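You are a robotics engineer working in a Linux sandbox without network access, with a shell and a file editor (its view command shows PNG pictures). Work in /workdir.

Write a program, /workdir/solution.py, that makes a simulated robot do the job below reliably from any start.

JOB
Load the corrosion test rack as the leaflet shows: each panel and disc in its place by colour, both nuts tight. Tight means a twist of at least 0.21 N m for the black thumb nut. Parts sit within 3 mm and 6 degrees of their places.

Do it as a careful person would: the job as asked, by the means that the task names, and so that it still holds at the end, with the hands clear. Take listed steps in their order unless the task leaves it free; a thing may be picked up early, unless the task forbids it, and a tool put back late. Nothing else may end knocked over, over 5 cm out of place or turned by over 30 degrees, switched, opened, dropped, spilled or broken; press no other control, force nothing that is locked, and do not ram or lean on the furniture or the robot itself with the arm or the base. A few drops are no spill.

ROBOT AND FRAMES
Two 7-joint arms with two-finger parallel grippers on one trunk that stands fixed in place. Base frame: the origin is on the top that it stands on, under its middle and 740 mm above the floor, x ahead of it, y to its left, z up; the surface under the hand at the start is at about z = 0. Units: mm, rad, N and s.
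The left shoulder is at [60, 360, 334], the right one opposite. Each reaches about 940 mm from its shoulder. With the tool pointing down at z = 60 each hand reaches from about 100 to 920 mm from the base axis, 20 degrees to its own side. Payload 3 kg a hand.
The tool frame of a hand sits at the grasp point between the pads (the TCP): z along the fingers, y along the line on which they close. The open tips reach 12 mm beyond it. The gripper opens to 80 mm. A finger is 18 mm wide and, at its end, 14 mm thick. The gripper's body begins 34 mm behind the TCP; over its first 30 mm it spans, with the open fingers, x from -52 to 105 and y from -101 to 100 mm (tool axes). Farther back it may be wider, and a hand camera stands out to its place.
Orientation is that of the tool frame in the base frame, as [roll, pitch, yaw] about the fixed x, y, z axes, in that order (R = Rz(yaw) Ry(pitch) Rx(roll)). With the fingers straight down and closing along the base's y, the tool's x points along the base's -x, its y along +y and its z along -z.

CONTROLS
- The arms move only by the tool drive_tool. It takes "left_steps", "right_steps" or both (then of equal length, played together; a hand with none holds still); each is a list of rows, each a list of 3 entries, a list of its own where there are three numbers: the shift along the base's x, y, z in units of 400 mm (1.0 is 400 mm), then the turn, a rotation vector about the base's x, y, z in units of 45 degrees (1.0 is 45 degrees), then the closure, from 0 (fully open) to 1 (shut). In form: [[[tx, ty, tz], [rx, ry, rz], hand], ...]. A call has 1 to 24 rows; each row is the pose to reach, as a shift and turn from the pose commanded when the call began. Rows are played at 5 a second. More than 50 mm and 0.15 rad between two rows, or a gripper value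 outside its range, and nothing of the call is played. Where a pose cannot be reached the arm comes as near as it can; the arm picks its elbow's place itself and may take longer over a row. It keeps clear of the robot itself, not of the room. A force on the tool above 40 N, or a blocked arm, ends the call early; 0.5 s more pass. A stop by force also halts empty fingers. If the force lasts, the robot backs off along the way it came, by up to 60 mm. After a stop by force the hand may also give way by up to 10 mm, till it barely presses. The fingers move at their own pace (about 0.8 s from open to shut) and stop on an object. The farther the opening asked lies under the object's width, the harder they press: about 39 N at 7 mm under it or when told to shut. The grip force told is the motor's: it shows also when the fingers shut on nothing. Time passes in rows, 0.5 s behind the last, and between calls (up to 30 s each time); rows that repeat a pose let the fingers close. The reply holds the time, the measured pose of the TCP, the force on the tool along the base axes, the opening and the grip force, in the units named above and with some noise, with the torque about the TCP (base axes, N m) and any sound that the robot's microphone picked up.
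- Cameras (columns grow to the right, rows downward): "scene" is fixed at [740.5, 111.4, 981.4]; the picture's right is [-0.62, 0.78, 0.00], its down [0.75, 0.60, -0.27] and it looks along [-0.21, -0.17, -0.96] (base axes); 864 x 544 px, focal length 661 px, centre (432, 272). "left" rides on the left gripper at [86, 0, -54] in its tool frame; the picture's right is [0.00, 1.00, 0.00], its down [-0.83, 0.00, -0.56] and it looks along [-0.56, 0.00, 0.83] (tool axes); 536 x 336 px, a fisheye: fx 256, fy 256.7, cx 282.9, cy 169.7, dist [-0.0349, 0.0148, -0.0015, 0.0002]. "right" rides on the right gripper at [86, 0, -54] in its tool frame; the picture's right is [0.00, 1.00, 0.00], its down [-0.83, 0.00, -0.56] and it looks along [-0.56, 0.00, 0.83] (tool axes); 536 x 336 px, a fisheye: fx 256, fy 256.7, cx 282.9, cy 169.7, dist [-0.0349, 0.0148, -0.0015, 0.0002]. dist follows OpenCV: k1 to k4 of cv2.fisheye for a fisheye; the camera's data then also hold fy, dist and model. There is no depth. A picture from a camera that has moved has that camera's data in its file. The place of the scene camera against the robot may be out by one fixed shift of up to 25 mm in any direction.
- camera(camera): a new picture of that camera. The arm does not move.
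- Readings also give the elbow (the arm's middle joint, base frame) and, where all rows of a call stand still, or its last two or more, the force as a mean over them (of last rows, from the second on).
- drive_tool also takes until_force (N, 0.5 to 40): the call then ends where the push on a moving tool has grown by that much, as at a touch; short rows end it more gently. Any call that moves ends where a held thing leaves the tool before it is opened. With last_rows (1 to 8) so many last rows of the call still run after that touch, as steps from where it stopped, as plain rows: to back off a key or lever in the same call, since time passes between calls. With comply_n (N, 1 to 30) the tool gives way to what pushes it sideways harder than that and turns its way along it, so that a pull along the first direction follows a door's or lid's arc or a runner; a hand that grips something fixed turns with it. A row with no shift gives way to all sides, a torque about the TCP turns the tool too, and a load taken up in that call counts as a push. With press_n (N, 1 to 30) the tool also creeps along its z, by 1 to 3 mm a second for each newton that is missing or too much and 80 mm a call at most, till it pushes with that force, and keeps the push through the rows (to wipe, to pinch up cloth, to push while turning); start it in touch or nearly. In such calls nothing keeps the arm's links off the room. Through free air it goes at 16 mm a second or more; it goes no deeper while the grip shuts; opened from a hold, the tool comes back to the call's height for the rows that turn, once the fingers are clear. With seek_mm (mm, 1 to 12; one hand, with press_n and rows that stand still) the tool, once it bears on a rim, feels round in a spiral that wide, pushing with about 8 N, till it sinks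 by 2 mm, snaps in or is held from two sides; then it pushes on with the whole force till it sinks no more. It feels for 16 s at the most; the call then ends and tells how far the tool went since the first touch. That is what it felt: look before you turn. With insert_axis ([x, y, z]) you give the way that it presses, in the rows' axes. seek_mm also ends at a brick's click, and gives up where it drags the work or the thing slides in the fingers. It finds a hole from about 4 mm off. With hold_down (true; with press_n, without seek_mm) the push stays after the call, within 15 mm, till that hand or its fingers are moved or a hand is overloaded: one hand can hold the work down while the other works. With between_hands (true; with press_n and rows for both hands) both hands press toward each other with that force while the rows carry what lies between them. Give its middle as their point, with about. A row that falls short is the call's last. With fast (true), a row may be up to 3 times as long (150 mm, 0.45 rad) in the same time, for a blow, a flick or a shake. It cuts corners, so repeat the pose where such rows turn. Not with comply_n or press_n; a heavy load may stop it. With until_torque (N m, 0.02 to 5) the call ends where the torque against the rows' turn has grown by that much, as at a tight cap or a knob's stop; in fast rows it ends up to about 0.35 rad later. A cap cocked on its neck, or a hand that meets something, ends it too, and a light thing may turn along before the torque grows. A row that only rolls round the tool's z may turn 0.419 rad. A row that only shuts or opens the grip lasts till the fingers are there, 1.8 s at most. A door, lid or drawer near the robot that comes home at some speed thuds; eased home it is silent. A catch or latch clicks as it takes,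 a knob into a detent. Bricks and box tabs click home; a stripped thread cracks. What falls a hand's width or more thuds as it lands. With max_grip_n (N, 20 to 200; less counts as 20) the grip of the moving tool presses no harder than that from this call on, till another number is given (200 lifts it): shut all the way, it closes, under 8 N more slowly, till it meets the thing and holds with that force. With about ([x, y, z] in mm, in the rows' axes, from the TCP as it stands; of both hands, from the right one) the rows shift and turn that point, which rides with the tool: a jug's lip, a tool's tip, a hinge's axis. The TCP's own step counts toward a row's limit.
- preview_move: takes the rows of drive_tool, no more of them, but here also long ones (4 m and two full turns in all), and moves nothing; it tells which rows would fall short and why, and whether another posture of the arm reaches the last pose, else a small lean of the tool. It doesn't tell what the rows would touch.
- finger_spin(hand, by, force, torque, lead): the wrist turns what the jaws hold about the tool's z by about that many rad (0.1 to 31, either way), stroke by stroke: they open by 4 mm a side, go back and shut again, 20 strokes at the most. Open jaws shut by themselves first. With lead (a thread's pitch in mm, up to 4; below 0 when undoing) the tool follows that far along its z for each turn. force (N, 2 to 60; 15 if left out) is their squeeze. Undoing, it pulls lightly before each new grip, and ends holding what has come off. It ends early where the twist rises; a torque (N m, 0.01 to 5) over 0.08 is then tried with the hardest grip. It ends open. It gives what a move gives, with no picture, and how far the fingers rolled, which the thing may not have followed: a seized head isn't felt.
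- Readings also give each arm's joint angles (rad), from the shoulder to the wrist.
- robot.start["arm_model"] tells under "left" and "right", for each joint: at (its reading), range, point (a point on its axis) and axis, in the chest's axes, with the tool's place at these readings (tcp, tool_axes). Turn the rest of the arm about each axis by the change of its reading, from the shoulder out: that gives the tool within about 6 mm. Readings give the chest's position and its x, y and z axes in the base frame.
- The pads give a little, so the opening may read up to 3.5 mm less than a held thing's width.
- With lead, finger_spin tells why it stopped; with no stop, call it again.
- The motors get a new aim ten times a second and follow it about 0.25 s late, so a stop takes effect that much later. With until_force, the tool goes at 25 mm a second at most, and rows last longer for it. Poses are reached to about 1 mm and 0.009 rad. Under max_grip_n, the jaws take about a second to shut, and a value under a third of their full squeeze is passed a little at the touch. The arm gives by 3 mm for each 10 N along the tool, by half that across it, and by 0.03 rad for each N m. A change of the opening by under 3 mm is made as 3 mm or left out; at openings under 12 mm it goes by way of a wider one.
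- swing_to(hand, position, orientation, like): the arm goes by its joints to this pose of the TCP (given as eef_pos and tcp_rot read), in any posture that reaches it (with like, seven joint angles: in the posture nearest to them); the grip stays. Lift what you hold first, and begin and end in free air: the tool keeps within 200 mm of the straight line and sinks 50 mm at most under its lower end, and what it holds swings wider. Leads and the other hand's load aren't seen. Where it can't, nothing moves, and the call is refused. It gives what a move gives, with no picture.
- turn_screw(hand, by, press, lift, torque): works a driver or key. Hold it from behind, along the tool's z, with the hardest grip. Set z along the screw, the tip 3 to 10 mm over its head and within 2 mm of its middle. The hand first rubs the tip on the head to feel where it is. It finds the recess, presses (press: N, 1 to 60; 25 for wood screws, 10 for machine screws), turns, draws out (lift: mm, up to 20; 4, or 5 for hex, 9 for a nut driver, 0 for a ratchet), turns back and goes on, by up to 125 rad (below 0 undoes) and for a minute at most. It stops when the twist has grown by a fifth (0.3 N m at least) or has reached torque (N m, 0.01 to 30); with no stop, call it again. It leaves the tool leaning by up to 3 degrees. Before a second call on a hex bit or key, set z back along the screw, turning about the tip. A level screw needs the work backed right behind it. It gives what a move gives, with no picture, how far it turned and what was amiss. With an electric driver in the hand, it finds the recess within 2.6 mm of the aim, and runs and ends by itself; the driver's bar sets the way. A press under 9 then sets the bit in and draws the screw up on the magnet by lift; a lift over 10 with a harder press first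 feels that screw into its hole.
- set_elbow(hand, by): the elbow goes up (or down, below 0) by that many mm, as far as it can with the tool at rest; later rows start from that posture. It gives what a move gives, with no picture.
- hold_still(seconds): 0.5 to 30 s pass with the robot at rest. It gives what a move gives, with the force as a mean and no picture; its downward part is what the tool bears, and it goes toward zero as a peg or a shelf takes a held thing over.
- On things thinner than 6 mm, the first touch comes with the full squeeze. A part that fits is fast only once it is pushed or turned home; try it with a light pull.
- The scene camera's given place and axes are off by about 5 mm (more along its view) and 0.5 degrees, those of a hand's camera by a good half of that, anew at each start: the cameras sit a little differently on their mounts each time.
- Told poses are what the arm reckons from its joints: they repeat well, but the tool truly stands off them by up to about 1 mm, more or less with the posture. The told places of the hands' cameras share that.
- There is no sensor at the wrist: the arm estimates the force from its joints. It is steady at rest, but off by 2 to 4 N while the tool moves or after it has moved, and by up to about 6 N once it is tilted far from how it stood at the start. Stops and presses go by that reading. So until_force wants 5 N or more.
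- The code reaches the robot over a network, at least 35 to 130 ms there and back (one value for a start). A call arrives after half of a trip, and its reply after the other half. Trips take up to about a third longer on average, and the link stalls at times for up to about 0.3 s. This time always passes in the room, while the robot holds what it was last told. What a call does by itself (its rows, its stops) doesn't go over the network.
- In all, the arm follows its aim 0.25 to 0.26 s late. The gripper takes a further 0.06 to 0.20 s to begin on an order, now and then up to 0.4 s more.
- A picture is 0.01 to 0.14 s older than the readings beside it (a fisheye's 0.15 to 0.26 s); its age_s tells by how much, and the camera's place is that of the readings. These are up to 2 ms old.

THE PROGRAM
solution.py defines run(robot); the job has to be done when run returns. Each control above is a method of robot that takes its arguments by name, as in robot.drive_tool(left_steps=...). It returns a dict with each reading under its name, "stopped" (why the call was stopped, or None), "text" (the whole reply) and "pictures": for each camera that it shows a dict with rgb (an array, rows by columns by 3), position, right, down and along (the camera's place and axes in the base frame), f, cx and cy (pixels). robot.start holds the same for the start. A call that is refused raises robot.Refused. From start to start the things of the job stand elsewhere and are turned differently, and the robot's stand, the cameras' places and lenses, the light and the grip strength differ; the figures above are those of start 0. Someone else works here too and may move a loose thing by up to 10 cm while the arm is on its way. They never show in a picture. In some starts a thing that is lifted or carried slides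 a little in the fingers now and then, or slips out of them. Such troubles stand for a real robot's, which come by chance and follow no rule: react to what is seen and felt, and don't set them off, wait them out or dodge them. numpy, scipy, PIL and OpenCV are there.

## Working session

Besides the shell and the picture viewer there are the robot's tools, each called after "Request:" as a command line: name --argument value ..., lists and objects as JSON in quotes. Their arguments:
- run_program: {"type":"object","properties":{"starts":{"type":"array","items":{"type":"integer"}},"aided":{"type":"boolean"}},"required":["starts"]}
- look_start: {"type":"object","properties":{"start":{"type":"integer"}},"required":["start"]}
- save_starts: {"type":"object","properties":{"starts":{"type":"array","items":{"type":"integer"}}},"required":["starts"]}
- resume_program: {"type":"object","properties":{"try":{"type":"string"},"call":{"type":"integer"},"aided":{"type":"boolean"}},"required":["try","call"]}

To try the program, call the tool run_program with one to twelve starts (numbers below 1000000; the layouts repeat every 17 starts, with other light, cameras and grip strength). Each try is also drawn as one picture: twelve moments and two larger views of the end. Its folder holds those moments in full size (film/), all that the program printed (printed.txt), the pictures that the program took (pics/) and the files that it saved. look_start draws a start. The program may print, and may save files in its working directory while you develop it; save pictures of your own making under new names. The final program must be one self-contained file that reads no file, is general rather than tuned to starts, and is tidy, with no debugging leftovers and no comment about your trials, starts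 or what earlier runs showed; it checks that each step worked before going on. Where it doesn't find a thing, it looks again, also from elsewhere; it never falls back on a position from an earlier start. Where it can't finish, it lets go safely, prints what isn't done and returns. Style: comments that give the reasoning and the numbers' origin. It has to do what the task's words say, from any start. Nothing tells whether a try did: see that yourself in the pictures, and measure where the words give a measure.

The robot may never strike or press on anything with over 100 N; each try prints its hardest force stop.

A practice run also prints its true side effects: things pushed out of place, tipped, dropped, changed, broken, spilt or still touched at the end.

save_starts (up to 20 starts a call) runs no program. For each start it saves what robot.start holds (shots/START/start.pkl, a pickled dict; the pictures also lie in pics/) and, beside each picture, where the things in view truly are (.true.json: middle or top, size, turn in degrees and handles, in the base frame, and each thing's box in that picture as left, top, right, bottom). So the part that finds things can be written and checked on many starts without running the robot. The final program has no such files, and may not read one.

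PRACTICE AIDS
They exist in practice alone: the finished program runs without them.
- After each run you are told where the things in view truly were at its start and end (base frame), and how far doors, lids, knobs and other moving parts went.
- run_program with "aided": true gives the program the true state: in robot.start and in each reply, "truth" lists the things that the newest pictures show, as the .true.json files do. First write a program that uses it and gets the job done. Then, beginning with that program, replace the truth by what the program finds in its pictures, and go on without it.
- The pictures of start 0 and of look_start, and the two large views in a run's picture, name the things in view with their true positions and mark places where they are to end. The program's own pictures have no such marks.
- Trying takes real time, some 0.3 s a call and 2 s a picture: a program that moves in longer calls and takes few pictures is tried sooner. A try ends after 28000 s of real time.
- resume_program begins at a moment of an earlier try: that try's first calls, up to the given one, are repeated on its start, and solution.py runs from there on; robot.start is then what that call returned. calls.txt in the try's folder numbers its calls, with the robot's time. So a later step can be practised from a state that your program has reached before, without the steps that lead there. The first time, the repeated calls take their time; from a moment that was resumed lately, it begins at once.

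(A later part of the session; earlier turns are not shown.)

Request:
run_program --starts '[167,168,169,170,171,172,173,174,175,176,177,178]'

```text
start 167: the program ran to its end; ended at 1490 s after 663 calls; force stops 0; side effects: none; picture: runs/048_start167/film.png
truly, at the start (base frame, mm): steel disc middle [609.0, -234.0, 20.0], turned 135.0 degrees; nylon spacer middle [839.0, -225.0, 8.0], turned -126.0 degrees; copper disc middle [602.0, -334.0, 20.0], turned 135.0 degrees; nylon spacer middle [745.0, -216.0, 16.0], turned 147.0 degrees; brass disc middle [509.0, -240.0, 20.0], turned 135.0 degrees; nylon spacer middle [762.0, -305.0, 8.0], turned -60.0 degrees; steel disc middle [655.0, -281.0, 20.0], turned 135.0 degrees; nylon spacer middle [443.0, -269.0, 9.0], turned -39.0 degrees; copper disc middle [562.0, -187.0, 20.0], turned 135.0 degrees; nylon spacer middle [750.0, -355.0, 8.0], turned 95.0 degrees; brass disc middle [556.0, -287.0, 20.0], turned 135.0 degrees; nylon spacer middle [614.0, -132.0, 16.0], turned -27.0 degrees; red scribed panel middle [166.0, 95.0, 48.0], turned 135.0 degrees; white scribed panel middle [279.0, 88.0, 48.0], turned 135.0 degrees; blue scribed panel middle [226.0, 35.0, 48.0], turned 135.0 degrees; green scribed panel middle [219.0, 148.0, 48.0], turned 135.0 degrees
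truly, at the end (base frame, mm): steel disc middle [522.0, -98.0, 40.0], turned 179.0 degrees; nylon spacer middle [463.0, -38.0, 51.0], turned -53.0 degrees; copper disc middle [522.0, -98.0, 82.0], turned -150.0 degrees; nylon spacer middle [464.0, -39.0, 72.0], turned -136.0 degrees; brass disc middle [463.0, -39.0, 82.0], turned 179.0 degrees; steel disc middle [463.0, -39.0, 61.0], turned -138.0 degrees; nylon spacer middle [463.0, -39.0, 93.0], turned -112.0 degrees; copper disc middle [463.0, -39.0, 40.0], turned 149.0 degrees; nylon spacer middle [522.0, -98.0, 72.0], turned 172.0 degrees; brass disc middle [522.0, -98.0, 61.0], turned 180.0 degrees; nylon spacer middle [522.0, -98.0, 93.0], turned 50.0 degrees; red scribed panel middle [460.0, -162.0, 69.0], turned 135.0 degrees; white scribed panel middle [415.0, -116.0, 69.0], turned 135.0 degrees; blue scribed panel middle [369.0, -71.0, 69.0], turned 135.0 degrees; green scribed panel middle [324.0, -25.0, 69.0], turned 135.0 degrees; collector tube middle [395.0, 30.0, 71.0], turned 149.0 degrees
Trying again: the red panel slipped out of the fingers.
Trying again: the black nut slipped out of the fingers.
The black nut on stud 1 is tight: it withstands 0.39 N m.
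The black nut on stud 2 is tight: it withstands 0.34 N m.
All parts are seen in their places.

start 168: the program ran to its end; ended at 1447 s after 670 calls; force stops 0; side effects: none; picture: runs/048_start168/film.png
truly, at the start (base frame, mm): steel disc middle [465.0, -446.0, 20.0], turned 90.0 degrees; nylon spacer middle [591.0, -344.0, 16.0], turned -157.0 degrees; copper disc middle [390.0, -512.0, 20.0], turned 90.0 degrees; nylon spacer middle [678.0, -364.0, 9.0], turned 84.0 degrees; brass disc middle [390.0, -380.0, 20.0], turned 90.0 degrees; nylon spacer middle [612.0, -587.0, 8.0], turned -48.0 degrees; steel disc middle [465.0, -512.0, 20.0], turned 90.0 degrees; nylon spacer middle [370.0, -637.0, 8.0], turned 69.0 degrees; copper disc middle [465.0, -380.0, 20.0], turned 90.0 degrees; nylon spacer middle [446.0, -645.0, 8.0], turned 131.0 degrees; brass disc middle [390.0, -446.0, 20.0], turned 90.0 degrees; nylon spacer middle [679.0, -513.0, 8.0], turned -13.0 degrees; red scribed panel middle [385.0, 100.0, 48.0], turned 90.0 degrees; white scribed panel middle [460.0, 15.0, 48.0], turned 90.0 degrees; blue scribed panel middle [385.0, 15.0, 48.0], turned 90.0 degrees; green scribed panel middle [460.0, 100.0, 48.0], turned 90.0 degrees
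truly, at the end (base frame, mm): steel disc middle [499.0, -285.0, 40.0], turned 149.0 degrees; nylon spacer middle [500.0, -285.0, 93.0], turned -65.0 degrees; copper disc middle [500.0, -202.0, 40.0], turned -178.0 degrees; nylon spacer middle [500.0, -202.0, 93.0], turned 143.0 degrees; brass disc middle [500.0, -202.0, 82.0], turned 164.0 degrees; steel disc middle [499.0, -202.0, 61.0], turned 180.0 degrees; copper disc middle [499.0, -284.0, 82.0], turned 120.0 degrees; brass disc middle [499.0, -284.0, 61.0], turned 150.0 degrees; red scribed panel middle [410.0, -286.0, 69.0], turned 90.0 degrees; white scribed panel middle [410.0, -222.0, 69.0], turned 90.0 degrees; blue scribed panel middle [411.0, -158.0, 69.0], turned 90.0 degrees; green scribed panel middle [411.0, -94.0, 69.0], turned 90.0 degrees; collector tube middle [500.0, -104.0, 71.0], turned -3.0 degrees; fog funnel middle [501.0, -104.0, 124.0], turned 35.0 degrees; black thumb nut middle [500.0, -285.0, 109.0], turned -111.0 degrees; black thumb nut middle [500.0, -202.0, 109.0], turned 135.0 degrees
The black nut on stud 1 is tight: it withstands 0.37 N m.
The black nut on stud 2 is tight: it withstands 0.34 N m.
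All parts are seen in their places.

start 169: the program ran to its end; ended at 1463 s after 650 calls; force stops 0; side effects: none; picture: runs/048_start169/film.png
truly, at the start (base frame, mm): steel disc middle [609.0, -234.0, 20.0], turned 135.0 degrees; nylon spacer middle [654.0, -148.0, 16.0], turned -14.0 degrees; copper disc middle [602.0, -334.0, 20.0], turned 135.0 degrees; nylon spacer middle [412.0, -241.0, 9.0], turned -51.0 degrees; brass disc middle [509.0, -240.0, 20.0], turned 135.0 degrees; nylon spacer middle [693.0, -65.0, 16.0], turned 123.0 degrees; steel disc middle [655.0, -281.0, 20.0], turned 135.0 degrees; nylon spacer middle [713.0, -154.0, 16.0], turned 137.0 degrees; copper disc middle [562.0, -187.0, 20.0], turned 135.0 degrees; nylon spacer middle [625.0, -40.0, 16.0], turned 22.0 degrees; brass disc middle [556.0, -287.0, 20.0], turned 135.0 degrees; nylon spacer middle [787.0, -319.0, 8.0], turned -92.0 degrees; red scribed panel middle [166.0, 95.0, 48.0], turned 135.0 degrees; white scribed panel middle [279.0, 88.0, 48.0], turned 135.0 degrees; blue scribed panel middle [226.0, 35.0, 48.0], turned 135.0 degrees; green scribed panel middle [219.0, 148.0, 48.0], turned 135.0 degrees
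truly, at the end (base frame, mm): steel disc middle [518.0, -97.0, 40.0], turned -178.0 degrees; nylon spacer middle [460.0, -38.0, 93.0], turned 51.0 degrees; copper disc middle [459.0, -38.0, 40.0], turned 178.0 degrees; nylon spacer middle [518.0, -97.0, 51.0], turned 63.0 degrees; brass disc middle [459.0, -38.0, 82.0], turned 164.0 degrees; nylon spacer middle [460.0, -38.0, 72.0], turned -172.0 degrees; steel disc middle [459.0, -38.0, 61.0], turned -151.0 degrees; nylon spacer middle [518.0, -97.0, 72.0], turned -169.0 degrees; copper disc middle [518.0, -97.0, 82.0], turned 137.0 degrees; nylon spacer middle [518.0, -97.0, 93.0], turned 65.0 degrees; brass disc middle [518.0, -97.0, 61.0], turned -169.0 degrees; nylon spacer middle [460.0, -38.0, 51.0], turned -18.0 degrees; red scribed panel middle [455.0, -161.0, 69.0], turned 135.0 degrees; white scribed panel middle [410.0, -115.0, 69.0], turned 135.0 degrees; blue scribed panel middle [365.0, -70.0, 69.0], turned 135.0 degrees; green scribed panel middle [320.0, -25.0, 69.0], turned 135.0 degrees
The black nut on stud 1 is tight: it withstands 0.38 N m.
The black nut on stud 2 is tight: it withstands 0.39 N m.
All parts are seen in their places.

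start 170: the program ran to its end; ended at 1440 s after 641 calls; force stops 0; side effects: none; picture: runs/048_start170/film.png
truly, at the start (base frame, mm): steel disc middle [465.0, -246.0, 20.0], turned 90.0 degrees; nylon spacer middle [400.0, -402.0, 8.0], turned -45.0 degrees; copper disc middle [390.0, -312.0, 20.0], turned 90.0 degrees; nylon spacer middle [548.0, -297.0, 16.0], turned -133.0 degrees; brass disc middle [390.0, -180.0, 20.0], turned 90.0 degrees; nylon spacer middle [651.0, -318.0, 16.0], turned -135.0 degrees; steel disc middle [465.0, -312.0, 20.0], turned 90.0 degrees; nylon spacer middle [579.0, -349.0, 16.0], turned -101.0 degrees; copper disc middle [465.0, -180.0, 20.0], turned 90.0 degrees; nylon spacer middle [684.0, -247.0, 9.0], turned -86.0 degrees; brass disc middle [390.0, -246.0, 20.0], turned 90.0 degrees; nylon spacer middle [585.0, -242.0, 16.0], turned 155.0 degrees; red scribed panel middle [385.0, 300.0, 48.0], turned 90.0 degrees; white scribed panel middle [460.0, 215.0, 48.0], turned 90.0 degrees; blue scribed panel middle [385.0, 215.0, 48.0], turned 90.0 degrees; green scribed panel middle [460.0, 300.0, 48.0], turned 90.0 degrees
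truly, at the end (base frame, mm): steel disc middle [498.0, -86.0, 40.0], turned 135.0 degrees; nylon spacer middle [500.0, -3.0, 51.0], turned 56.0 degrees; copper disc middle [499.0, -3.0, 40.0], turned 162.0 degrees; nylon spacer middle [500.0, -3.0, 72.0], turned -64.0 degrees; brass disc middle [500.0, -3.0, 82.0], turned 148.0 degrees; steel disc middle [499.0, -3.0, 61.0], turned -176.0 degrees; copper disc middle [499.0, -86.0, 82.0], turned 119.0 degrees; nylon spacer middle [500.0, -3.0, 93.0], turned 98.0 degrees; brass disc middle [498.0, -86.0, 61.0], turned 143.0 degrees; nylon spacer middle [499.0, -86.0, 93.0], turned -160.0 degrees; red scribed panel middle [409.0, -87.0, 69.0], turned 89.0 degrees; white scribed panel middle [410.0, -23.0, 69.0], turned 89.0 degrees; blue scribed panel middle [410.0, 42.0, 69.0], turned 89.0 degrees; green scribed panel middle [411.0, 106.0, 69.0], turned 89.0 degrees; collector tube middle [501.0, 93.0, 71.0], turned 89.0 degrees; fog funnel middle [501.0, 94.0, 124.0], turned 30.0 degrees
Trying again: the copper disc slipped out of the fingers.
The black nut on stud 1 is tight: it withstands 0.39 N m.
The black nut on stud 2 is tight: it withstands 0.47 N m.
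All parts are seen in their places.

start 171: the program ran to its end; ended at 1948 s after 934 calls; force stops 1, the hardest at 40 N; side effects: none; picture: runs/048_start171/film.png
truly, at the start (base frame, mm): steel disc middle [573.0, -199.0, 20.0], turned 135.0 degrees; nylon spacer middle [590.0, -350.0, 8.0], turned -154.0 degrees; copper disc middle [567.0, -298.0, 20.0], turned 135.0 degrees; nylon spacer middle [645.0, -47.0, 16.0], turned 153.0 degrees; brass disc middle [474.0, -205.0, 20.0], turned 135.0 degrees; nylon spacer middle [722.0, -305.0, 8.0], turned 141.0 degrees; steel disc middle [620.0, -245.0, 20.0], turned 135.0 degrees; nylon spacer middle [678.0, -2.0, 8.0], turned 56.0 degrees; copper disc middle [527.0, -152.0, 20.0], turned 135.0 degrees; nylon spacer middle [696.0, -59.0, 16.0], turned 111.0 degrees; brass disc middle [520.0, -252.0, 20.0], turned 135.0 degrees; nylon spacer middle [724.0, -181.0, 16.0], turned 132.0 degrees; white scribed panel middle [244.0, 124.0, 48.0], turned 135.0 degrees; blue scribed panel middle [191.0, 71.0, 48.0], turned 135.0 degrees; collector tube middle [264.0, 354.0, 53.0], turned 58.0 degrees; fog funnel middle [329.0, 202.0, 48.0], turned 135.0 degrees
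truly, at the end (base frame, mm): steel disc middle [482.0, -60.0, 40.0], turned -179.0 degrees; nylon spacer middle [424.0, -2.0, 51.0], turned -162.0 degrees; copper disc middle [424.0, -2.0, 40.0], turned -166.0 degrees; nylon spacer middle [483.0, -60.0, 93.0], turned -177.0 degrees; brass disc middle [424.0, -1.0, 82.0], turned 179.0 degrees; nylon spacer middle [482.0, -60.0, 51.0], turned -158.0 degrees; steel disc middle [424.0, -2.0, 61.0], turned -147.0 degrees; nylon spacer middle [424.0, -1.0, 93.0], turned 162.0 degrees; copper disc middle [482.0, -60.0, 82.0], turned 133.0 degrees; nylon spacer middle [424.0, -1.0, 72.0], turned 157.0 degrees; brass disc middle [482.0, -60.0, 61.0], turned -84.0 degrees; nylon spacer middle [483.0, -60.0, 72.0], turned -168.0 degrees; red scribed panel middle [420.0, -124.0, 69.0], turned 135.0 degrees; white scribed panel middle [375.0, -79.0, 69.0], turned 135.0 degrees; blue scribed panel middle [330.0, -33.0, 69.0], turned 135.0 degrees; green scribed panel middle [285.0, 12.0, 69.0], turned 135.0 degrees
Trying again: the blue panel slipped out of the fingers.
Trying again: the brass disc slipped out of the fingers.
The black nut on stud 1 is tight: it withstands 0.33 N m.
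The black nut on stud 2 is tight: it withstands 0.29 N m.
All parts are seen in their places.

start 172: the program ran to its end; ended at 1480 s after 695 calls; force stops 1, the hardest at 40 N; side effects: none; picture: runs/048_start172/film.png
truly, at the start (base frame, mm): steel disc middle [573.0, -199.0, 20.0], turned 135.0 degrees; nylon spacer middle [736.0, -334.0, 8.0], turned 82.0 degrees; copper disc middle [567.0, -298.0, 20.0], turned 135.0 degrees; nylon spacer middle [586.0, -117.0, 16.0], turned -54.0 degrees; brass disc middle [474.0, -205.0, 20.0], turned 135.0 degrees; nylon spacer middle [742.0, -264.0, 8.0], turned -141.0 degrees; steel disc middle [620.0, -245.0, 20.0], turned 135.0 degrees; nylon spacer middle [721.0, -87.0, 16.0], turned -78.0 degrees; copper disc middle [527.0, -152.0, 20.0], turned 135.0 degrees; nylon spacer middle [654.0, -1.0, 16.0], turned -155.0 degrees; brass disc middle [520.0, -252.0, 20.0], turned 135.0 degrees; nylon spacer middle [736.0, -204.0, 8.0], turned 49.0 degrees; red scribed panel middle [131.0, 131.0, 48.0], turned 135.0 degrees; white scribed panel middle [244.0, 124.0, 48.0], turned 135.0 degrees; blue scribed panel middle [191.0, 71.0, 48.0], turned 135.0 degrees; green scribed panel middle [184.0, 184.0, 48.0], turned 135.0 degrees
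truly, at the end (base frame, mm): steel disc middle [484.0, -62.0, 40.0], turned -179.0 degrees; nylon spacer middle [426.0, -2.0, 51.0], turned -175.0 degrees; copper disc middle [426.0, -3.0, 40.0], turned -165.0 degrees; nylon spacer middle [484.0, -63.0, 93.0], turned -40.0 degrees; brass disc middle [484.0, -62.0, 61.0], turned 164.0 degrees; nylon spacer middle [484.0, -63.0, 51.0], turned -79.0 degrees; steel disc middle [426.0, -3.0, 61.0], turned -155.0 degrees; nylon spacer middle [485.0, -62.0, 72.0], turned -39.0 degrees; copper disc middle [484.0, -62.0, 82.0], turned 133.0 degrees; nylon spacer middle [426.0, -3.0, 93.0], turned -99.0 degrees; brass disc middle [426.0, -3.0, 82.0], turned -155.0 degrees; nylon spacer middle [426.0, -3.0, 72.0], turned 48.0 degrees; red scribed panel middle [421.0, -125.0, 69.0], turned 134.0 degrees; white scribed panel middle [376.0, -80.0, 69.0], turned 134.0 degrees; blue scribed panel middle [332.0, -34.0, 69.0], turned 134.0 degrees; green scribed panel middle [287.0, 12.0, 69.0], turned 134.0 degrees
Trying again: the white spacer is no longer where it was.
The black nut on stud 1 is tight: it withstands 0.30 N m.
The black nut on stud 2 is tight: it withstands 0.29 N m.
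All parts are seen in their places.

start 173: the program ran to its end; ended at 1430 s after 621 calls; force stops 0; side effects: none; picture: runs/048_start173/film.png
truly, at the start (base frame, mm): steel disc middle [465.0, -446.0, 20.0], turned 90.0 degrees; nylon spacer middle [548.0, -542.0, 16.0], turned 126.0 degrees; copper disc middle [390.0, -512.0, 20.0], turned 90.0 degrees; nylon spacer middle [608.0, -562.0, 8.0], turned -19.0 degrees; brass disc middle [390.0, -380.0, 20.0], turned 90.0 degrees; nylon spacer middle [461.0, -627.0, 8.0], turned -66.0 degrees; steel disc middle [465.0, -512.0, 20.0], turned 90.0 degrees; nylon spacer middle [625.0, -457.0, 16.0], turned -9.0 degrees; copper disc middle [465.0, -380.0, 20.0], turned 90.0 degrees; nylon spacer middle [580.0, -607.0, 8.0], turned 86.0 degrees; brass disc middle [390.0, -446.0, 20.0], turned 90.0 degrees; nylon spacer middle [515.0, -420.0, 16.0], turned 31.0 degrees; red scribed panel middle [385.0, 100.0, 48.0], turned 90.0 degrees; white scribed panel middle [460.0, 15.0, 48.0], turned 90.0 degrees; blue scribed panel middle [385.0, 15.0, 48.0], turned 90.0 degrees; green scribed panel middle [460.0, 100.0, 48.0], turned 90.0 degrees
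truly, at the end (base frame, mm): steel disc middle [499.0, -203.0, 61.0], turned 165.0 degrees; nylon spacer middle [498.0, -286.0, 93.0], turned -159.0 degrees; copper disc middle [498.0, -203.0, 40.0], turned 166.0 degrees; brass disc middle [499.0, -203.0, 82.0], turned 102.0 degrees; steel disc middle [498.0, -286.0, 40.0], turned 165.0 degrees; copper disc middle [498.0, -286.0, 82.0], turned 117.0 degrees; brass disc middle [498.0, -286.0, 61.0], turned 165.0 degrees; nylon spacer middle [499.0, -203.0, 93.0], turned 84.0 degrees; red scribed panel middle [409.0, -287.0, 69.0], turned 90.0 degrees; white scribed panel middle [409.0, -223.0, 69.0], turned 90.0 degrees; blue scribed panel middle [410.0, -159.0, 69.0], turned 90.0 degrees; green scribed panel middle [410.0, -94.0, 69.0], turned 90.0 degrees; collector tube middle [500.0, -106.0, 71.0], turned 46.0 degrees; fog funnel middle [500.0, -106.0, 124.0], turned -60.0 degrees; black thumb nut middle [498.0, -286.0, 109.0], turned 18.0 degrees; black thumb nut middle [499.0, -203.0, 109.0], turned -154.0 degrees
Trying again: the white spacer is no longer where it was.
The black nut on stud 1 is tight: it withstands 0.39 N m.
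The black nut on stud 2 is tight: it withstands 0.48 N m.
All parts are seen in their places.

start 174: the program ran to its end; ended at 1390 s after 664 calls; force stops 0; side effects: none; picture: runs/048_start174/film.png
truly, at the start (base frame, mm): steel disc middle [465.0, -346.0, 20.0], turned 90.0 degrees; nylon spacer middle [384.0, -462.0, 8.0], turned 170.0 degrees; copper disc middle [390.0, -412.0, 20.0], turned 90.0 degrees; nylon spacer middle [648.0, -311.0, 16.0], turned 98.0 degrees; brass disc middle [390.0, -280.0, 20.0], turned 90.0 degrees; nylon spacer middle [561.0, -367.0, 16.0], turned 61.0 degrees; steel disc middle [465.0, -412.0, 20.0], turned 90.0 degrees; nylon spacer middle [653.0, -449.0, 16.0], turned 58.0 degrees; copper disc middle [465.0, -280.0, 20.0], turned 90.0 degrees; nylon spacer middle [393.0, -512.0, 8.0], turned 45.0 degrees; brass disc middle [390.0, -346.0, 20.0], turned 90.0 degrees; nylon spacer middle [453.0, -509.0, 8.0], turned 73.0 degrees; red scribed panel middle [385.0, 200.0, 48.0], turned 90.0 degrees; white scribed panel middle [460.0, 115.0, 48.0], turned 90.0 degrees; blue scribed panel middle [385.0, 115.0, 48.0], turned 90.0 degrees; green scribed panel middle [460.0, 200.0, 48.0], turned 90.0 degrees
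truly, at the end (base frame, mm): steel disc middle [499.0, -185.0, 40.0], turned 150.0 degrees; nylon spacer middle [499.0, -186.0, 93.0], turned -179.0 degrees; copper disc middle [499.0, -103.0, 40.0], turned 180.0 degrees; nylon spacer middle [499.0, -103.0, 72.0], turned 166.0 degrees; brass disc middle [500.0, -102.0, 82.0], turned 149.0 degrees; nylon spacer middle [499.0, -102.0, 93.0], turned 142.0 degrees; steel disc middle [500.0, -102.0, 61.0], turned 164.0 degrees; nylon spacer middle [499.0, -102.0, 51.0], turned 140.0 degrees; copper disc middle [499.0, -185.0, 82.0], turned 119.0 degrees; brass disc middle [499.0, -186.0, 61.0], turned 147.0 degrees; red scribed panel middle [410.0, -186.0, 69.0], turned 90.0 degrees; white scribed panel middle [410.0, -122.0, 69.0], turned 90.0 degrees; blue scribed panel middle [410.0, -58.0, 69.0], turned 90.0 degrees; green scribed panel middle [410.0, 5.0, 69.0], turned 90.0 degrees; collector tube middle [500.0, -6.0, 71.0], turned 37.0 degrees; fog funnel middle [500.0, -5.0, 124.0], turned 77.0 degrees
The black nut on stud 1 is tight: it withstands 0.38 N m.
The black nut on stud 2 is tight: it withstands 0.32 N m.
Trying again: the orange funnel slipped out of the fingers.
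All parts are seen in their places.

start 175: the program ran to its end; ended at 1523 s after 668 calls; force stops 1, the hardest at 40 N; side effects: none; picture: runs/048_start175/film.png
truly, at the start (base frame, mm): steel disc middle [573.0, -199.0, 20.0], turned 135.0 degrees; nylon spacer middle [727.0, -109.0, 16.0], turned -85.0 degrees; copper disc middle [567.0, -298.0, 20.0], turned 135.0 degrees; nylon spacer middle [450.0, -263.0, 8.0], turned 101.0 degrees; brass disc middle [474.0, -205.0, 20.0], turned 135.0 degrees; nylon spacer middle [736.0, -232.0, 8.0], turned -8.0 degrees; steel disc middle [620.0, -245.0, 20.0], turned 135.0 degrees; nylon spacer middle [619.0, 30.0, 16.0], turned -102.0 degrees; copper disc middle [527.0, -152.0, 20.0], turned 135.0 degrees; nylon spacer middle [701.0, -369.0, 8.0], turned -158.0 degrees; brass disc middle [520.0, -252.0, 20.0], turned 135.0 degrees; nylon spacer middle [653.0, -113.0, 16.0], turned -129.0 degrees; red scribed panel middle [131.0, 131.0, 48.0], turned 135.0 degrees; white scribed panel middle [244.0, 124.0, 48.0], turned 135.0 degrees; blue scribed panel middle [191.0, 71.0, 48.0], turned 135.0 degrees; green scribed panel middle [184.0, 184.0, 48.0], turned 135.0 degrees
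truly, at the end (base frame, mm): steel disc middle [486.0, -58.0, 40.0], turned 178.0 degrees; nylon spacer middle [486.0, -58.0, 72.0], turned -32.0 degrees; copper disc middle [428.0, 1.0, 40.0], turned -167.0 degrees; nylon spacer middle [428.0, 1.0, 72.0], turned 84.0 degrees; brass disc middle [429.0, 2.0, 82.0], turned 179.0 degrees; nylon spacer middle [428.0, 1.0, 51.0], turned 66.0 degrees; steel disc middle [428.0, 2.0, 61.0], turned -151.0 degrees; nylon spacer middle [487.0, -58.0, 93.0], turned -161.0 degrees; copper disc middle [486.0, -58.0, 82.0], turned 134.0 degrees; nylon spacer middle [486.0, -59.0, 51.0], turned -84.0 degrees; brass disc middle [486.0, -58.0, 61.0], turned 177.0 degrees; nylon spacer middle [428.0, 1.0, 93.0], turned -70.0 degrees; red scribed panel middle [423.0, -121.0, 69.0], turned 134.0 degrees; white scribed panel middle [378.0, -76.0, 69.0], turned 134.0 degrees; blue scribed panel middle [334.0, -30.0, 69.0], turned 134.0 degrees; green scribed panel middle [289.0, 16.0, 69.0], turned 134.0 degrees
The black nut on stud 1 is tight: it withstands 0.36 N m.
The black nut on stud 2 is tight: it withstands 0.39 N m.
All parts are seen in their places.

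start 176: the program ran to its end; ended at 1458 s after 645 calls; force stops 0; side effects: none; picture: runs/048_start176/film.png
truly, at the start (base frame, mm): steel disc middle [465.0, -346.0, 20.0], turned 90.0 degrees; nylon spacer middle [638.0, -446.0, 16.0], turned 135.0 degrees; copper disc middle [390.0, -412.0, 20.0], turned 90.0 degrees; nylon spacer middle [622.0, -385.0, 16.0], turned 64.0 degrees; brass disc middle [390.0, -280.0, 20.0], turned 90.0 degrees; nylon spacer middle [630.0, -316.0, 16.0], turned -145.0 degrees; steel disc middle [465.0, -412.0, 20.0], turned 90.0 degrees; nylon spacer middle [412.0, -518.0, 8.0], turned -106.0 degrees; copper disc middle [465.0, -280.0, 20.0], turned 90.0 degrees; nylon spacer middle [643.0, -242.0, 16.0], turned 102.0 degrees; brass disc middle [390.0, -346.0, 20.0], turned 90.0 degrees; nylon spacer middle [553.0, -463.0, 8.0], turned 163.0 degrees; red scribed panel middle [385.0, 200.0, 48.0], turned 90.0 degrees; white scribed panel middle [460.0, 115.0, 48.0], turned 90.0 degrees; blue scribed panel middle [385.0, 115.0, 48.0], turned 90.0 degrees; green scribed panel middle [460.0, 200.0, 48.0], turned 90.0 degrees
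truly, at the end (base frame, mm): steel disc middle [500.0, -185.0, 40.0], turned 150.0 degrees; copper disc middle [500.0, -102.0, 40.0], turned 177.0 degrees; nylon spacer middle [500.0, -102.0, 72.0], turned 146.0 degrees; brass disc middle [500.0, -102.0, 82.0], turned 161.0 degrees; steel disc middle [500.0, -102.0, 61.0], turned 163.0 degrees; nylon spacer middle [500.0, -102.0, 51.0], turned -18.0 degrees; copper disc middle [501.0, -185.0, 82.0], turned 120.0 degrees; nylon spacer middle [500.0, -102.0, 93.0], turned 162.0 degrees; brass disc middle [500.0, -185.0, 61.0], turned 150.0 degrees; nylon spacer middle [500.0, -185.0, 93.0], turned -141.0 degrees; red scribed panel middle [411.0, -186.0, 69.0], turned 90.0 degrees; white scribed panel middle [411.0, -122.0, 69.0], turned 90.0 degrees; blue scribed panel middle [411.0, -58.0, 69.0], turned 90.0 degrees; green scribed panel middle [410.0, 6.0, 69.0], turned 90.0 degrees; collector tube middle [500.0, -5.0, 71.0], turned 133.0 degrees; fog funnel middle [500.0, -4.0, 124.0], turned 45.0 degrees
Trying again: the white spacer slipped out of the fingers.
The black nut on stud 1 is tight: it withstands 0.36 N m.
The black nut on stud 2 is tight: it withstands 0.35 N m.
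All parts are seen in their places.

start 177: the program ran to its end; ended at 1454 s after 647 calls; force stops 0; side effects: none; picture: runs/048_start177/film.png
truly, at the start (base frame, mm): steel disc middle [573.0, -199.0, 20.0], turned 135.0 degrees; nylon spacer middle [746.0, -73.0, 8.0], turned -136.0 degrees; copper disc middle [567.0, -298.0, 20.0], turned 135.0 degrees; nylon spacer middle [723.0, -217.0, 8.0], turned -169.0 degrees; brass disc middle [474.0, -205.0, 20.0], turned 135.0 degrees; nylon spacer middle [615.0, -324.0, 8.0], turned -21.0 degrees; steel disc middle [620.0, -245.0, 20.0], turned 135.0 degrees; nylon spacer middle [703.0, -57.0, 16.0], turned -24.0 degrees; copper disc middle [527.0, -152.0, 20.0], turned 135.0 degrees; nylon spacer middle [644.0, -101.0, 16.0], turned -81.0 degrees; brass disc middle [520.0, -252.0, 20.0], turned 135.0 degrees; nylon spacer middle [679.0, -3.0, 9.0], turned -35.0 degrees; red scribed panel middle [131.0, 131.0, 48.0], turned 135.0 degrees; white scribed panel middle [244.0, 124.0, 48.0], turned 135.0 degrees; blue scribed panel middle [191.0, 71.0, 48.0], turned 135.0 degrees; green scribed panel middle [184.0, 184.0, 48.0], turned 135.0 degrees
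truly, at the end (base frame, mm): steel disc middle [485.0, -61.0, 40.0], turned 179.0 degrees; nylon spacer middle [427.0, -2.0, 51.0], turned -68.0 degrees; copper disc middle [485.0, -61.0, 82.0], turned -176.0 degrees; nylon spacer middle [485.0, -62.0, 51.0], turned -166.0 degrees; brass disc middle [485.0, -61.0, 61.0], turned 167.0 degrees; nylon spacer middle [485.0, -61.0, 72.0], turned 50.0 degrees; steel disc middle [427.0, -2.0, 61.0], turned -152.0 degrees; nylon spacer middle [427.0, -2.0, 72.0], turned 33.0 degrees; copper disc middle [427.0, -2.0, 40.0], turned 150.0 degrees; nylon spacer middle [485.0, -62.0, 93.0], turned -23.0 degrees; brass disc middle [427.0, -2.0, 82.0], turned -157.0 degrees; nylon spacer middle [428.0, -2.0, 93.0], turned 95.0 degrees; red scribed panel middle [422.0, -125.0, 69.0], turned 134.0 degrees; white scribed panel middle [377.0, -79.0, 69.0], turned 134.0 degrees; blue scribed panel middle [333.0, -33.0, 69.0], turned 134.0 degrees; green scribed panel middle [288.0, 12.0, 69.0], turned 134.0 degrees
Trying again: the white spacer is no longer where it was.
Trying again: the white spacer doesn't lie as was thought.
The black nut on stud 1 is tight: it withstands 0.40 N m.
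The black nut on stud 2 is tight: it withstands 0.40 N m.
All parts are seen in their places.

start 178: the program ran to its end; ended at 1710 s after 782 calls; force stops 0; side effects: none; picture: runs/048_start178/film.png
truly, at the start (base frame, mm): steel disc middle [573.0, -199.0, 20.0], turned 135.0 degrees; nylon spacer middle [739.0, -290.0, 8.0], turned -59.0 degrees; copper disc middle [567.0, -298.0, 20.0], turned 135.0 degrees; nylon spacer middle [567.0, -372.0, 8.0], turned -128.0 degrees; brass disc middle [474.0, -205.0, 20.0], turned 135.0 degrees; nylon spacer middle [649.0, -286.0, 8.0], turned 144.0 degrees; steel disc middle [620.0, -245.0, 20.0], turned 135.0 degrees; nylon spacer middle [735.0, -103.0, 16.0], turned 57.0 degrees; copper disc middle [527.0, -152.0, 20.0], turned 135.0 degrees; nylon spacer middle [598.0, -87.0, 16.0], turned 108.0 degrees; brass disc middle [520.0, -252.0, 20.0], turned 135.0 degrees; nylon spacer middle [669.0, 5.0, 8.0], turned 17.0 degrees; red scribed panel middle [131.0, 131.0, 48.0], turned 135.0 degrees; white scribed panel middle [244.0, 124.0, 48.0], turned 135.0 degrees; blue scribed panel middle [191.0, 71.0, 48.0], turned 135.0 degrees; green scribed panel middle [184.0, 184.0, 48.0], turned 135.0 degrees
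truly, at the end (base frame, mm): steel disc middle [486.0, -60.0, 40.0], turned 179.0 degrees; nylon spacer middle [487.0, -59.0, 51.0], turned 14.0 degrees; copper disc middle [428.0, 0.0, 40.0], turned -164.0 degrees; nylon spacer middle [429.0, 0.0, 51.0], turned -112.0 degrees; brass disc middle [429.0, 0.0, 82.0], turned 178.0 degrees; nylon spacer middle [487.0, -59.0, 72.0], turned 131.0 degrees; steel disc middle [429.0, 0.0, 61.0], turned -150.0 degrees; nylon spacer middle [429.0, 0.0, 72.0], turned 129.0 degrees; copper disc middle [487.0, -59.0, 82.0], turned 132.0 degrees; nylon spacer middle [486.0, -59.0, 93.0], turned -172.0 degrees; brass disc middle [487.0, -59.0, 61.0], turned 179.0 degrees; nylon spacer middle [429.0, 0.0, 93.0], turned 21.0 degrees; red scribed panel middle [424.0, -123.0, 69.0], turned 135.0 degrees; white scribed panel middle [379.0, -78.0, 69.0], turned 135.0 degrees; blue scribed panel middle [334.0, -32.0, 69.0], turned 135.0 degrees; green scribed panel middle [289.0, 13.0, 69.0], turned 135.0 degrees
The black nut on stud 1 is tight: it withstands 0.28 N m.
The black nut on stud 2 is tight: it withstands 0.31 N m.
Trying again: the white tube slipped out of the fingers.
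Trying again: the orange funnel slipped out of the fingers.
All parts are seen in their places.
```

```bash
cd /workdir && cat ends.py && python3 ends.py 048 && cat src/*.py | cmp - solution.py && echo "solution.py = final build"; ls runs/048_start171 runs/048_start171/film; for s in 171 172 175; do echo "== $s"; grep -n -i "above 40\|over 40\|40 N" runs/048_start$s/calls.txt | cut -c1-300 | head -3; done
```

```text
# ends.py RUNPREFIX [starts]: the last hand picture(s) of each try, for checking the end state
import sys,glob,cv2,numpy as np,os
from tools import *
ims=[]
for d in sorted(glob.glob(f'runs/{sys.argv[1]}_start*'),key=lambda d:int(d.split('start')[1])):
    if len(sys.argv)>2 and d.split('start')[1] not in sys.argv[2:]: continue
    fs=sorted(glob.glob(d+'/p*.pkl'),key=lambda f:int(f.split('/p')[-1][:-4]))
    im=np.ascontiguousarray(pic(fs[-1])['rgb'][::-1,::-1]) if fs else np.ascontiguousarray(cv2.imread(sorted(glob.glob(d+'/pics/*.png'))[-1])[::-1,::-1,::-1])
    im=np.ascontiguousarray(im[50:300,60:460]); cv2.putText(im,d.split('start')[1],(5,18),0,0.6,(255,255,0),2); ims.append(im)
montage(ims,'m.png',min(4,len(ims)),1)
solution.py = final build
runs/048_start171:
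calls.txt
film
film.png
pics
printed.txt
solution.py

runs/048_start171/film:
00_0s.png
01_43s.png
02_96s.png
03_224s.png
04_326s.png
05_408s.png
06_573s.png
07_713s.png
08_984s.png
09_1474s.png
10_1686s.png
11_1948s.png
== 171
== 172
== 175
```

View /workdir/runs/048_start171/film.png

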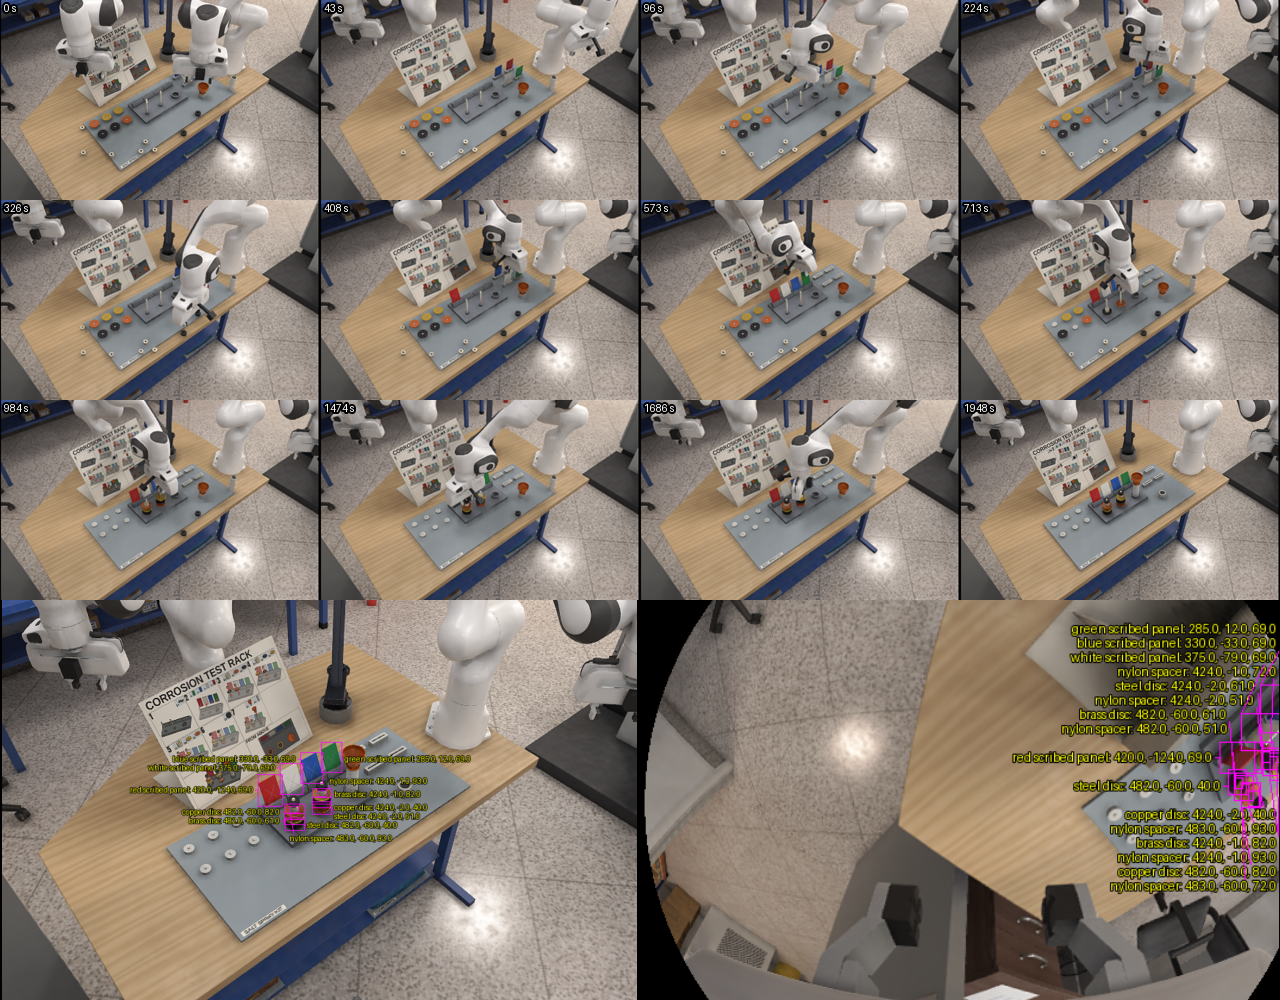

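View /workdir/v/m.png

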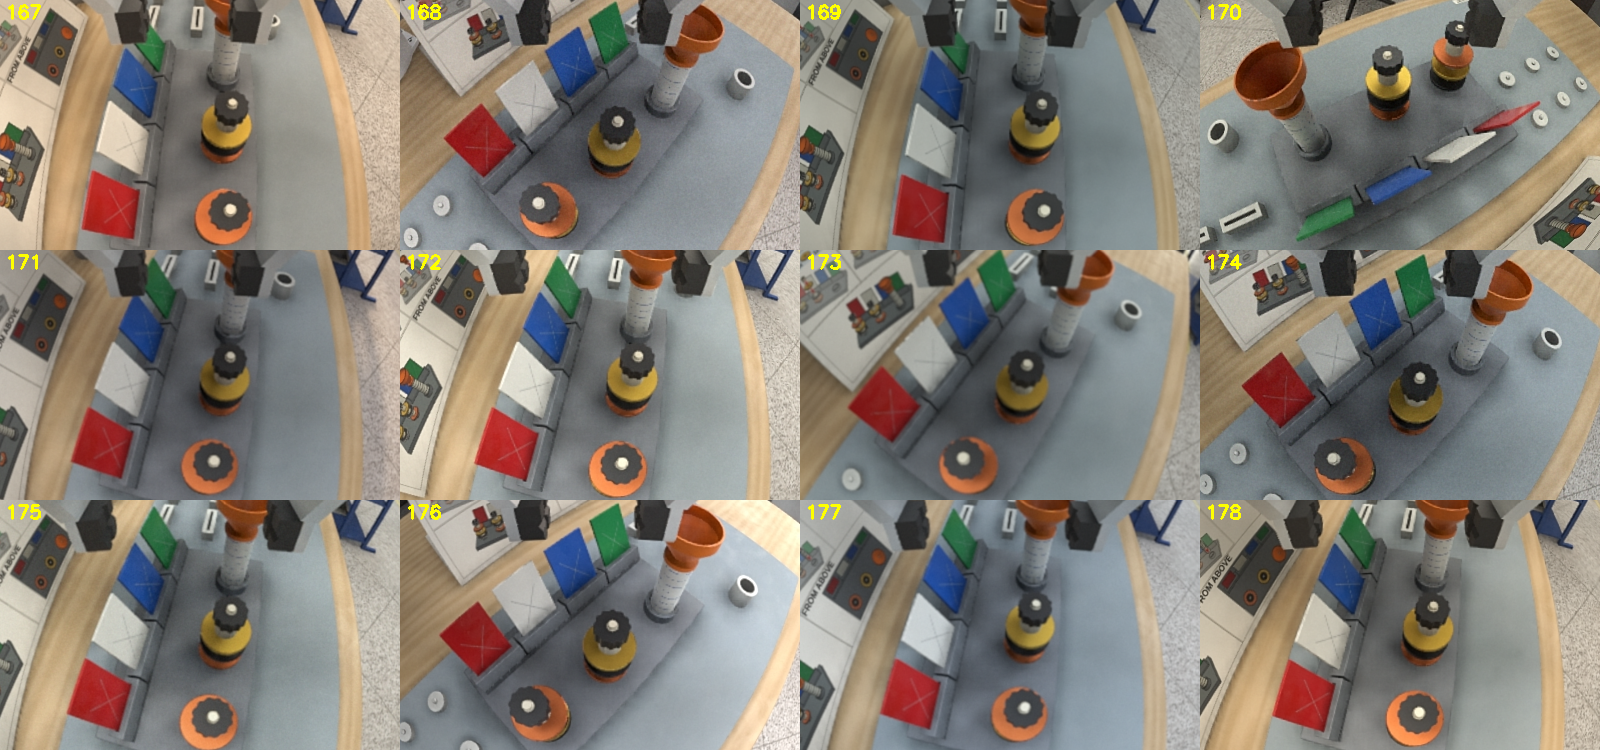

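```bash
cd /workdir && cmp solution.py runs/048_start171/solution.py && echo same-as-run; head -5 runs/048_start172/calls.txt | cut -c1-200; for s in 171 172 175; do echo "== $s"; grep -i "stop" runs/048_start$s/calls.txt | cut -c1-200 | head -5; done; python3 - <<'E'
import glob,cv2,numpy as np
ims=[]
for s in range(167,179):
    im=cv2.imread(sorted(glob.glob(f'runs/048_start{s}/film/*.png'))[-1]); h,w=im.shape[:2]
    c=cv2.resize(im[int(.22*h):int(.78*h),int(.24*w):int(.76*w)],(480,324),interpolation=cv2.INTER_CUBIC)
    cv2.putText(c,str(s),(5,20),0,0.7,(0,255,255),2); ims.append(c)
cv2.imwrite('v/ends_scene.png',np.vstack([np.hstack(ims[i:i+4]) for i in (0,4,8)]))
E
grep -n "^import\|^from" solution.py; grep -n -i "truth\|open(\|imwrite\|pickle\|\.save\|sleep\|TODO\b" solution.py | grep -v "self.todo\|job.todo" | head; sed -n 1,30p solution.py
```

```text
same-as-run
1 5.7 s drive_tool
2 5.8 s preview_move
3 8.8 s drive_tool
4 8.9 s camera
5 9.0 s preview_move
== 171
== 172
== 175
13:import copy
14:import itertools
15:from collections import Counter
16:from contextlib import suppress
17:from dataclasses import dataclass
18:from functools import cached_property
19:from operator import itemgetter
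21:import cv2
22:import numpy as np
23:from scipy.spatial.transform import Rotation
"""Loads the corrosion test rack as its leaflet shows.

The hand cameras first look over the table, and are calibrated on the rack. Each thing is known as a
solid, and is found by laying that over the colours and edges in the pictures. Then the leaflet's steps
follow in their order: a part is looked at again, picked up, measured between the fingers, felt into its
seat and seen to be home. What has been moved, has slipped or lies the wrong way is searched for,
stood up or passed to the other hand, and its step is tried again.

Lengths are in mm, angles in degrees unless rad is named. A pose is a 4 x 4 matrix, in the base frame
unless another is named.
"""

import copy
import itertools
from collections import Counter
from contextlib import suppress
from dataclasses import dataclass
from functools import cached_property
from operator import itemgetter

import cv2
import numpy as np
from scipy.spatial.transform import Rotation

X, Y, Z = np.eye(3)


# ---------------------------------------------------------------- frames

def shift(x=0.0, y=0.0, z=0.0):
```

View /workdir/v/ends_scene.png

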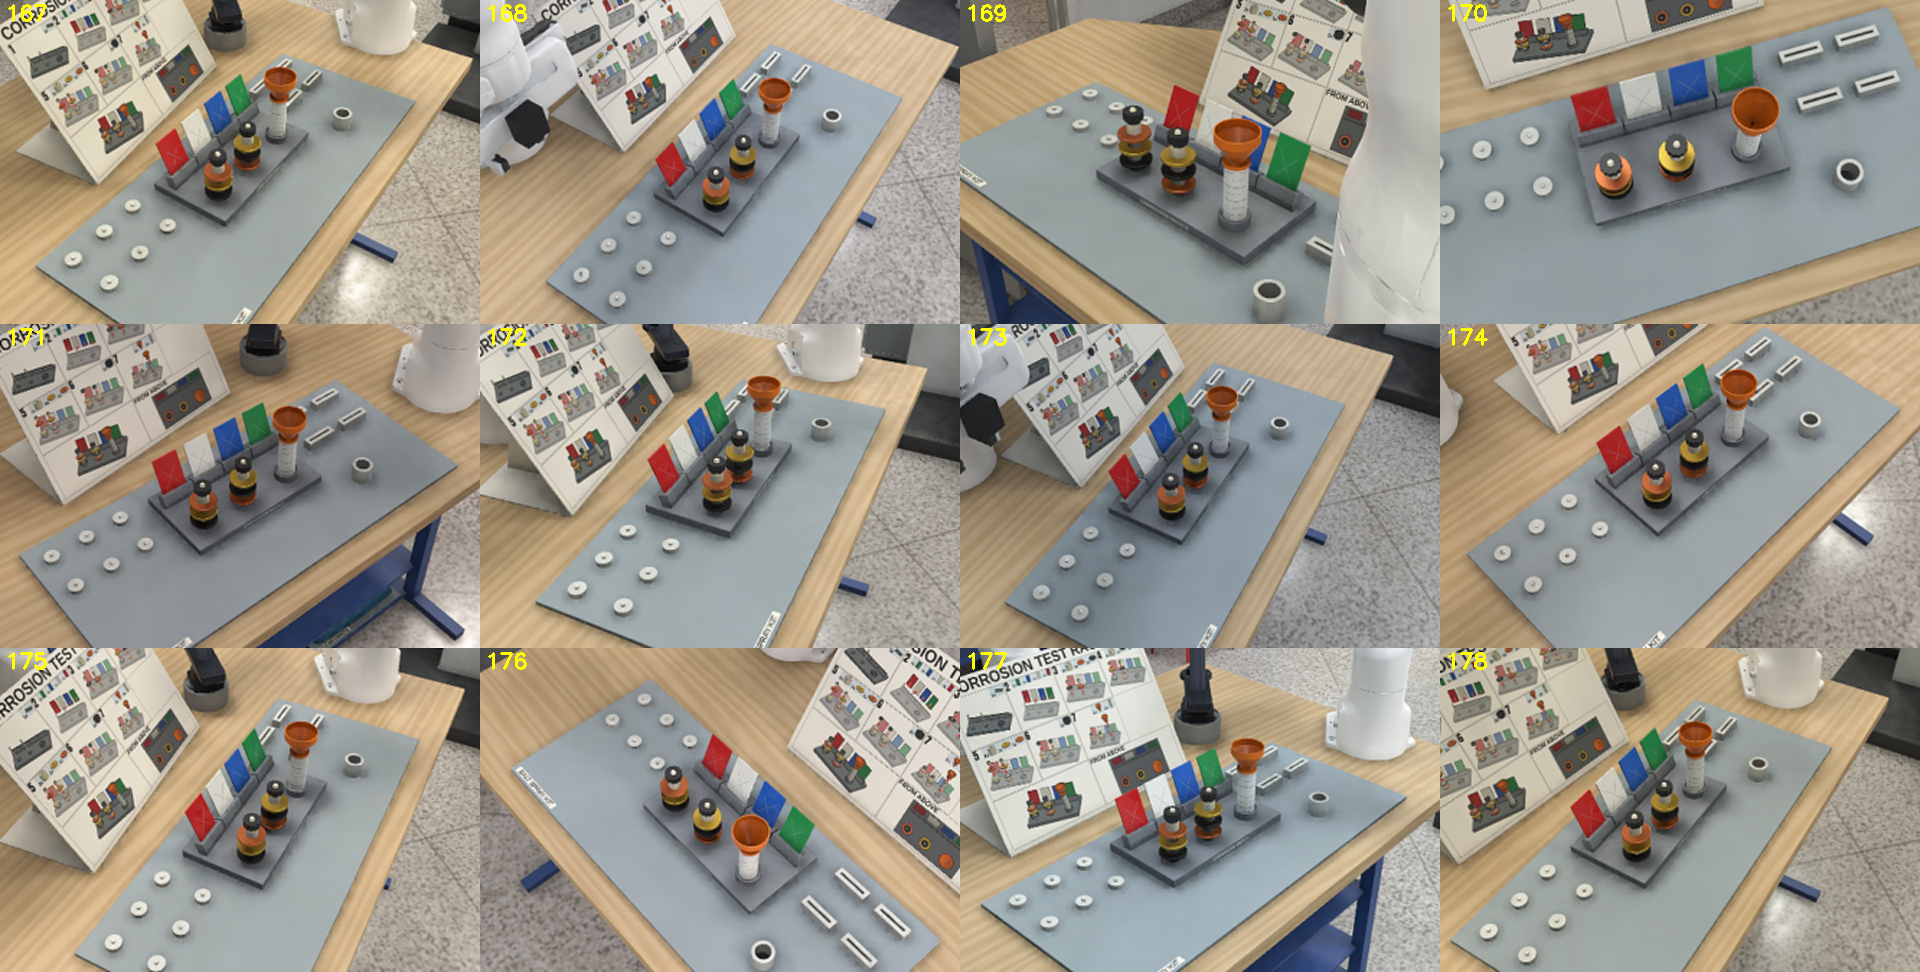

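```bash
cd /workdir && grep -c "slipped" runs/048_start*/printed.txt | cut -d/ -f2- | tr '\n' ' '; echo; grep -l "no longer" runs/048_start*/printed.txt; grep -ho "withstands [0-9.]*" runs/048_start*/printed.txt | sort | sed -n '1p;$p'; grep -ho "withstands" runs/048_start*/printed.txt | wc -l
```

```text
048_start167/printed.txt:2 048_start168/printed.txt:0 048_start169/printed.txt:0 048_start170/printed.txt:1 048_start171/printed.txt:2 048_start172/printed.txt:0 048_start173/printed.txt:0 048_start174/printed.txt:1 048_start175/printed.txt:0 048_start176/printed.txt:1 048_start177/printed.txt:0 048_start178/printed.txt:2 
runs/048_start172/printed.txt
runs/048_start173/printed.txt
runs/048_start177/printed.txt
withstands 0.28
withstands 0.48
24
```

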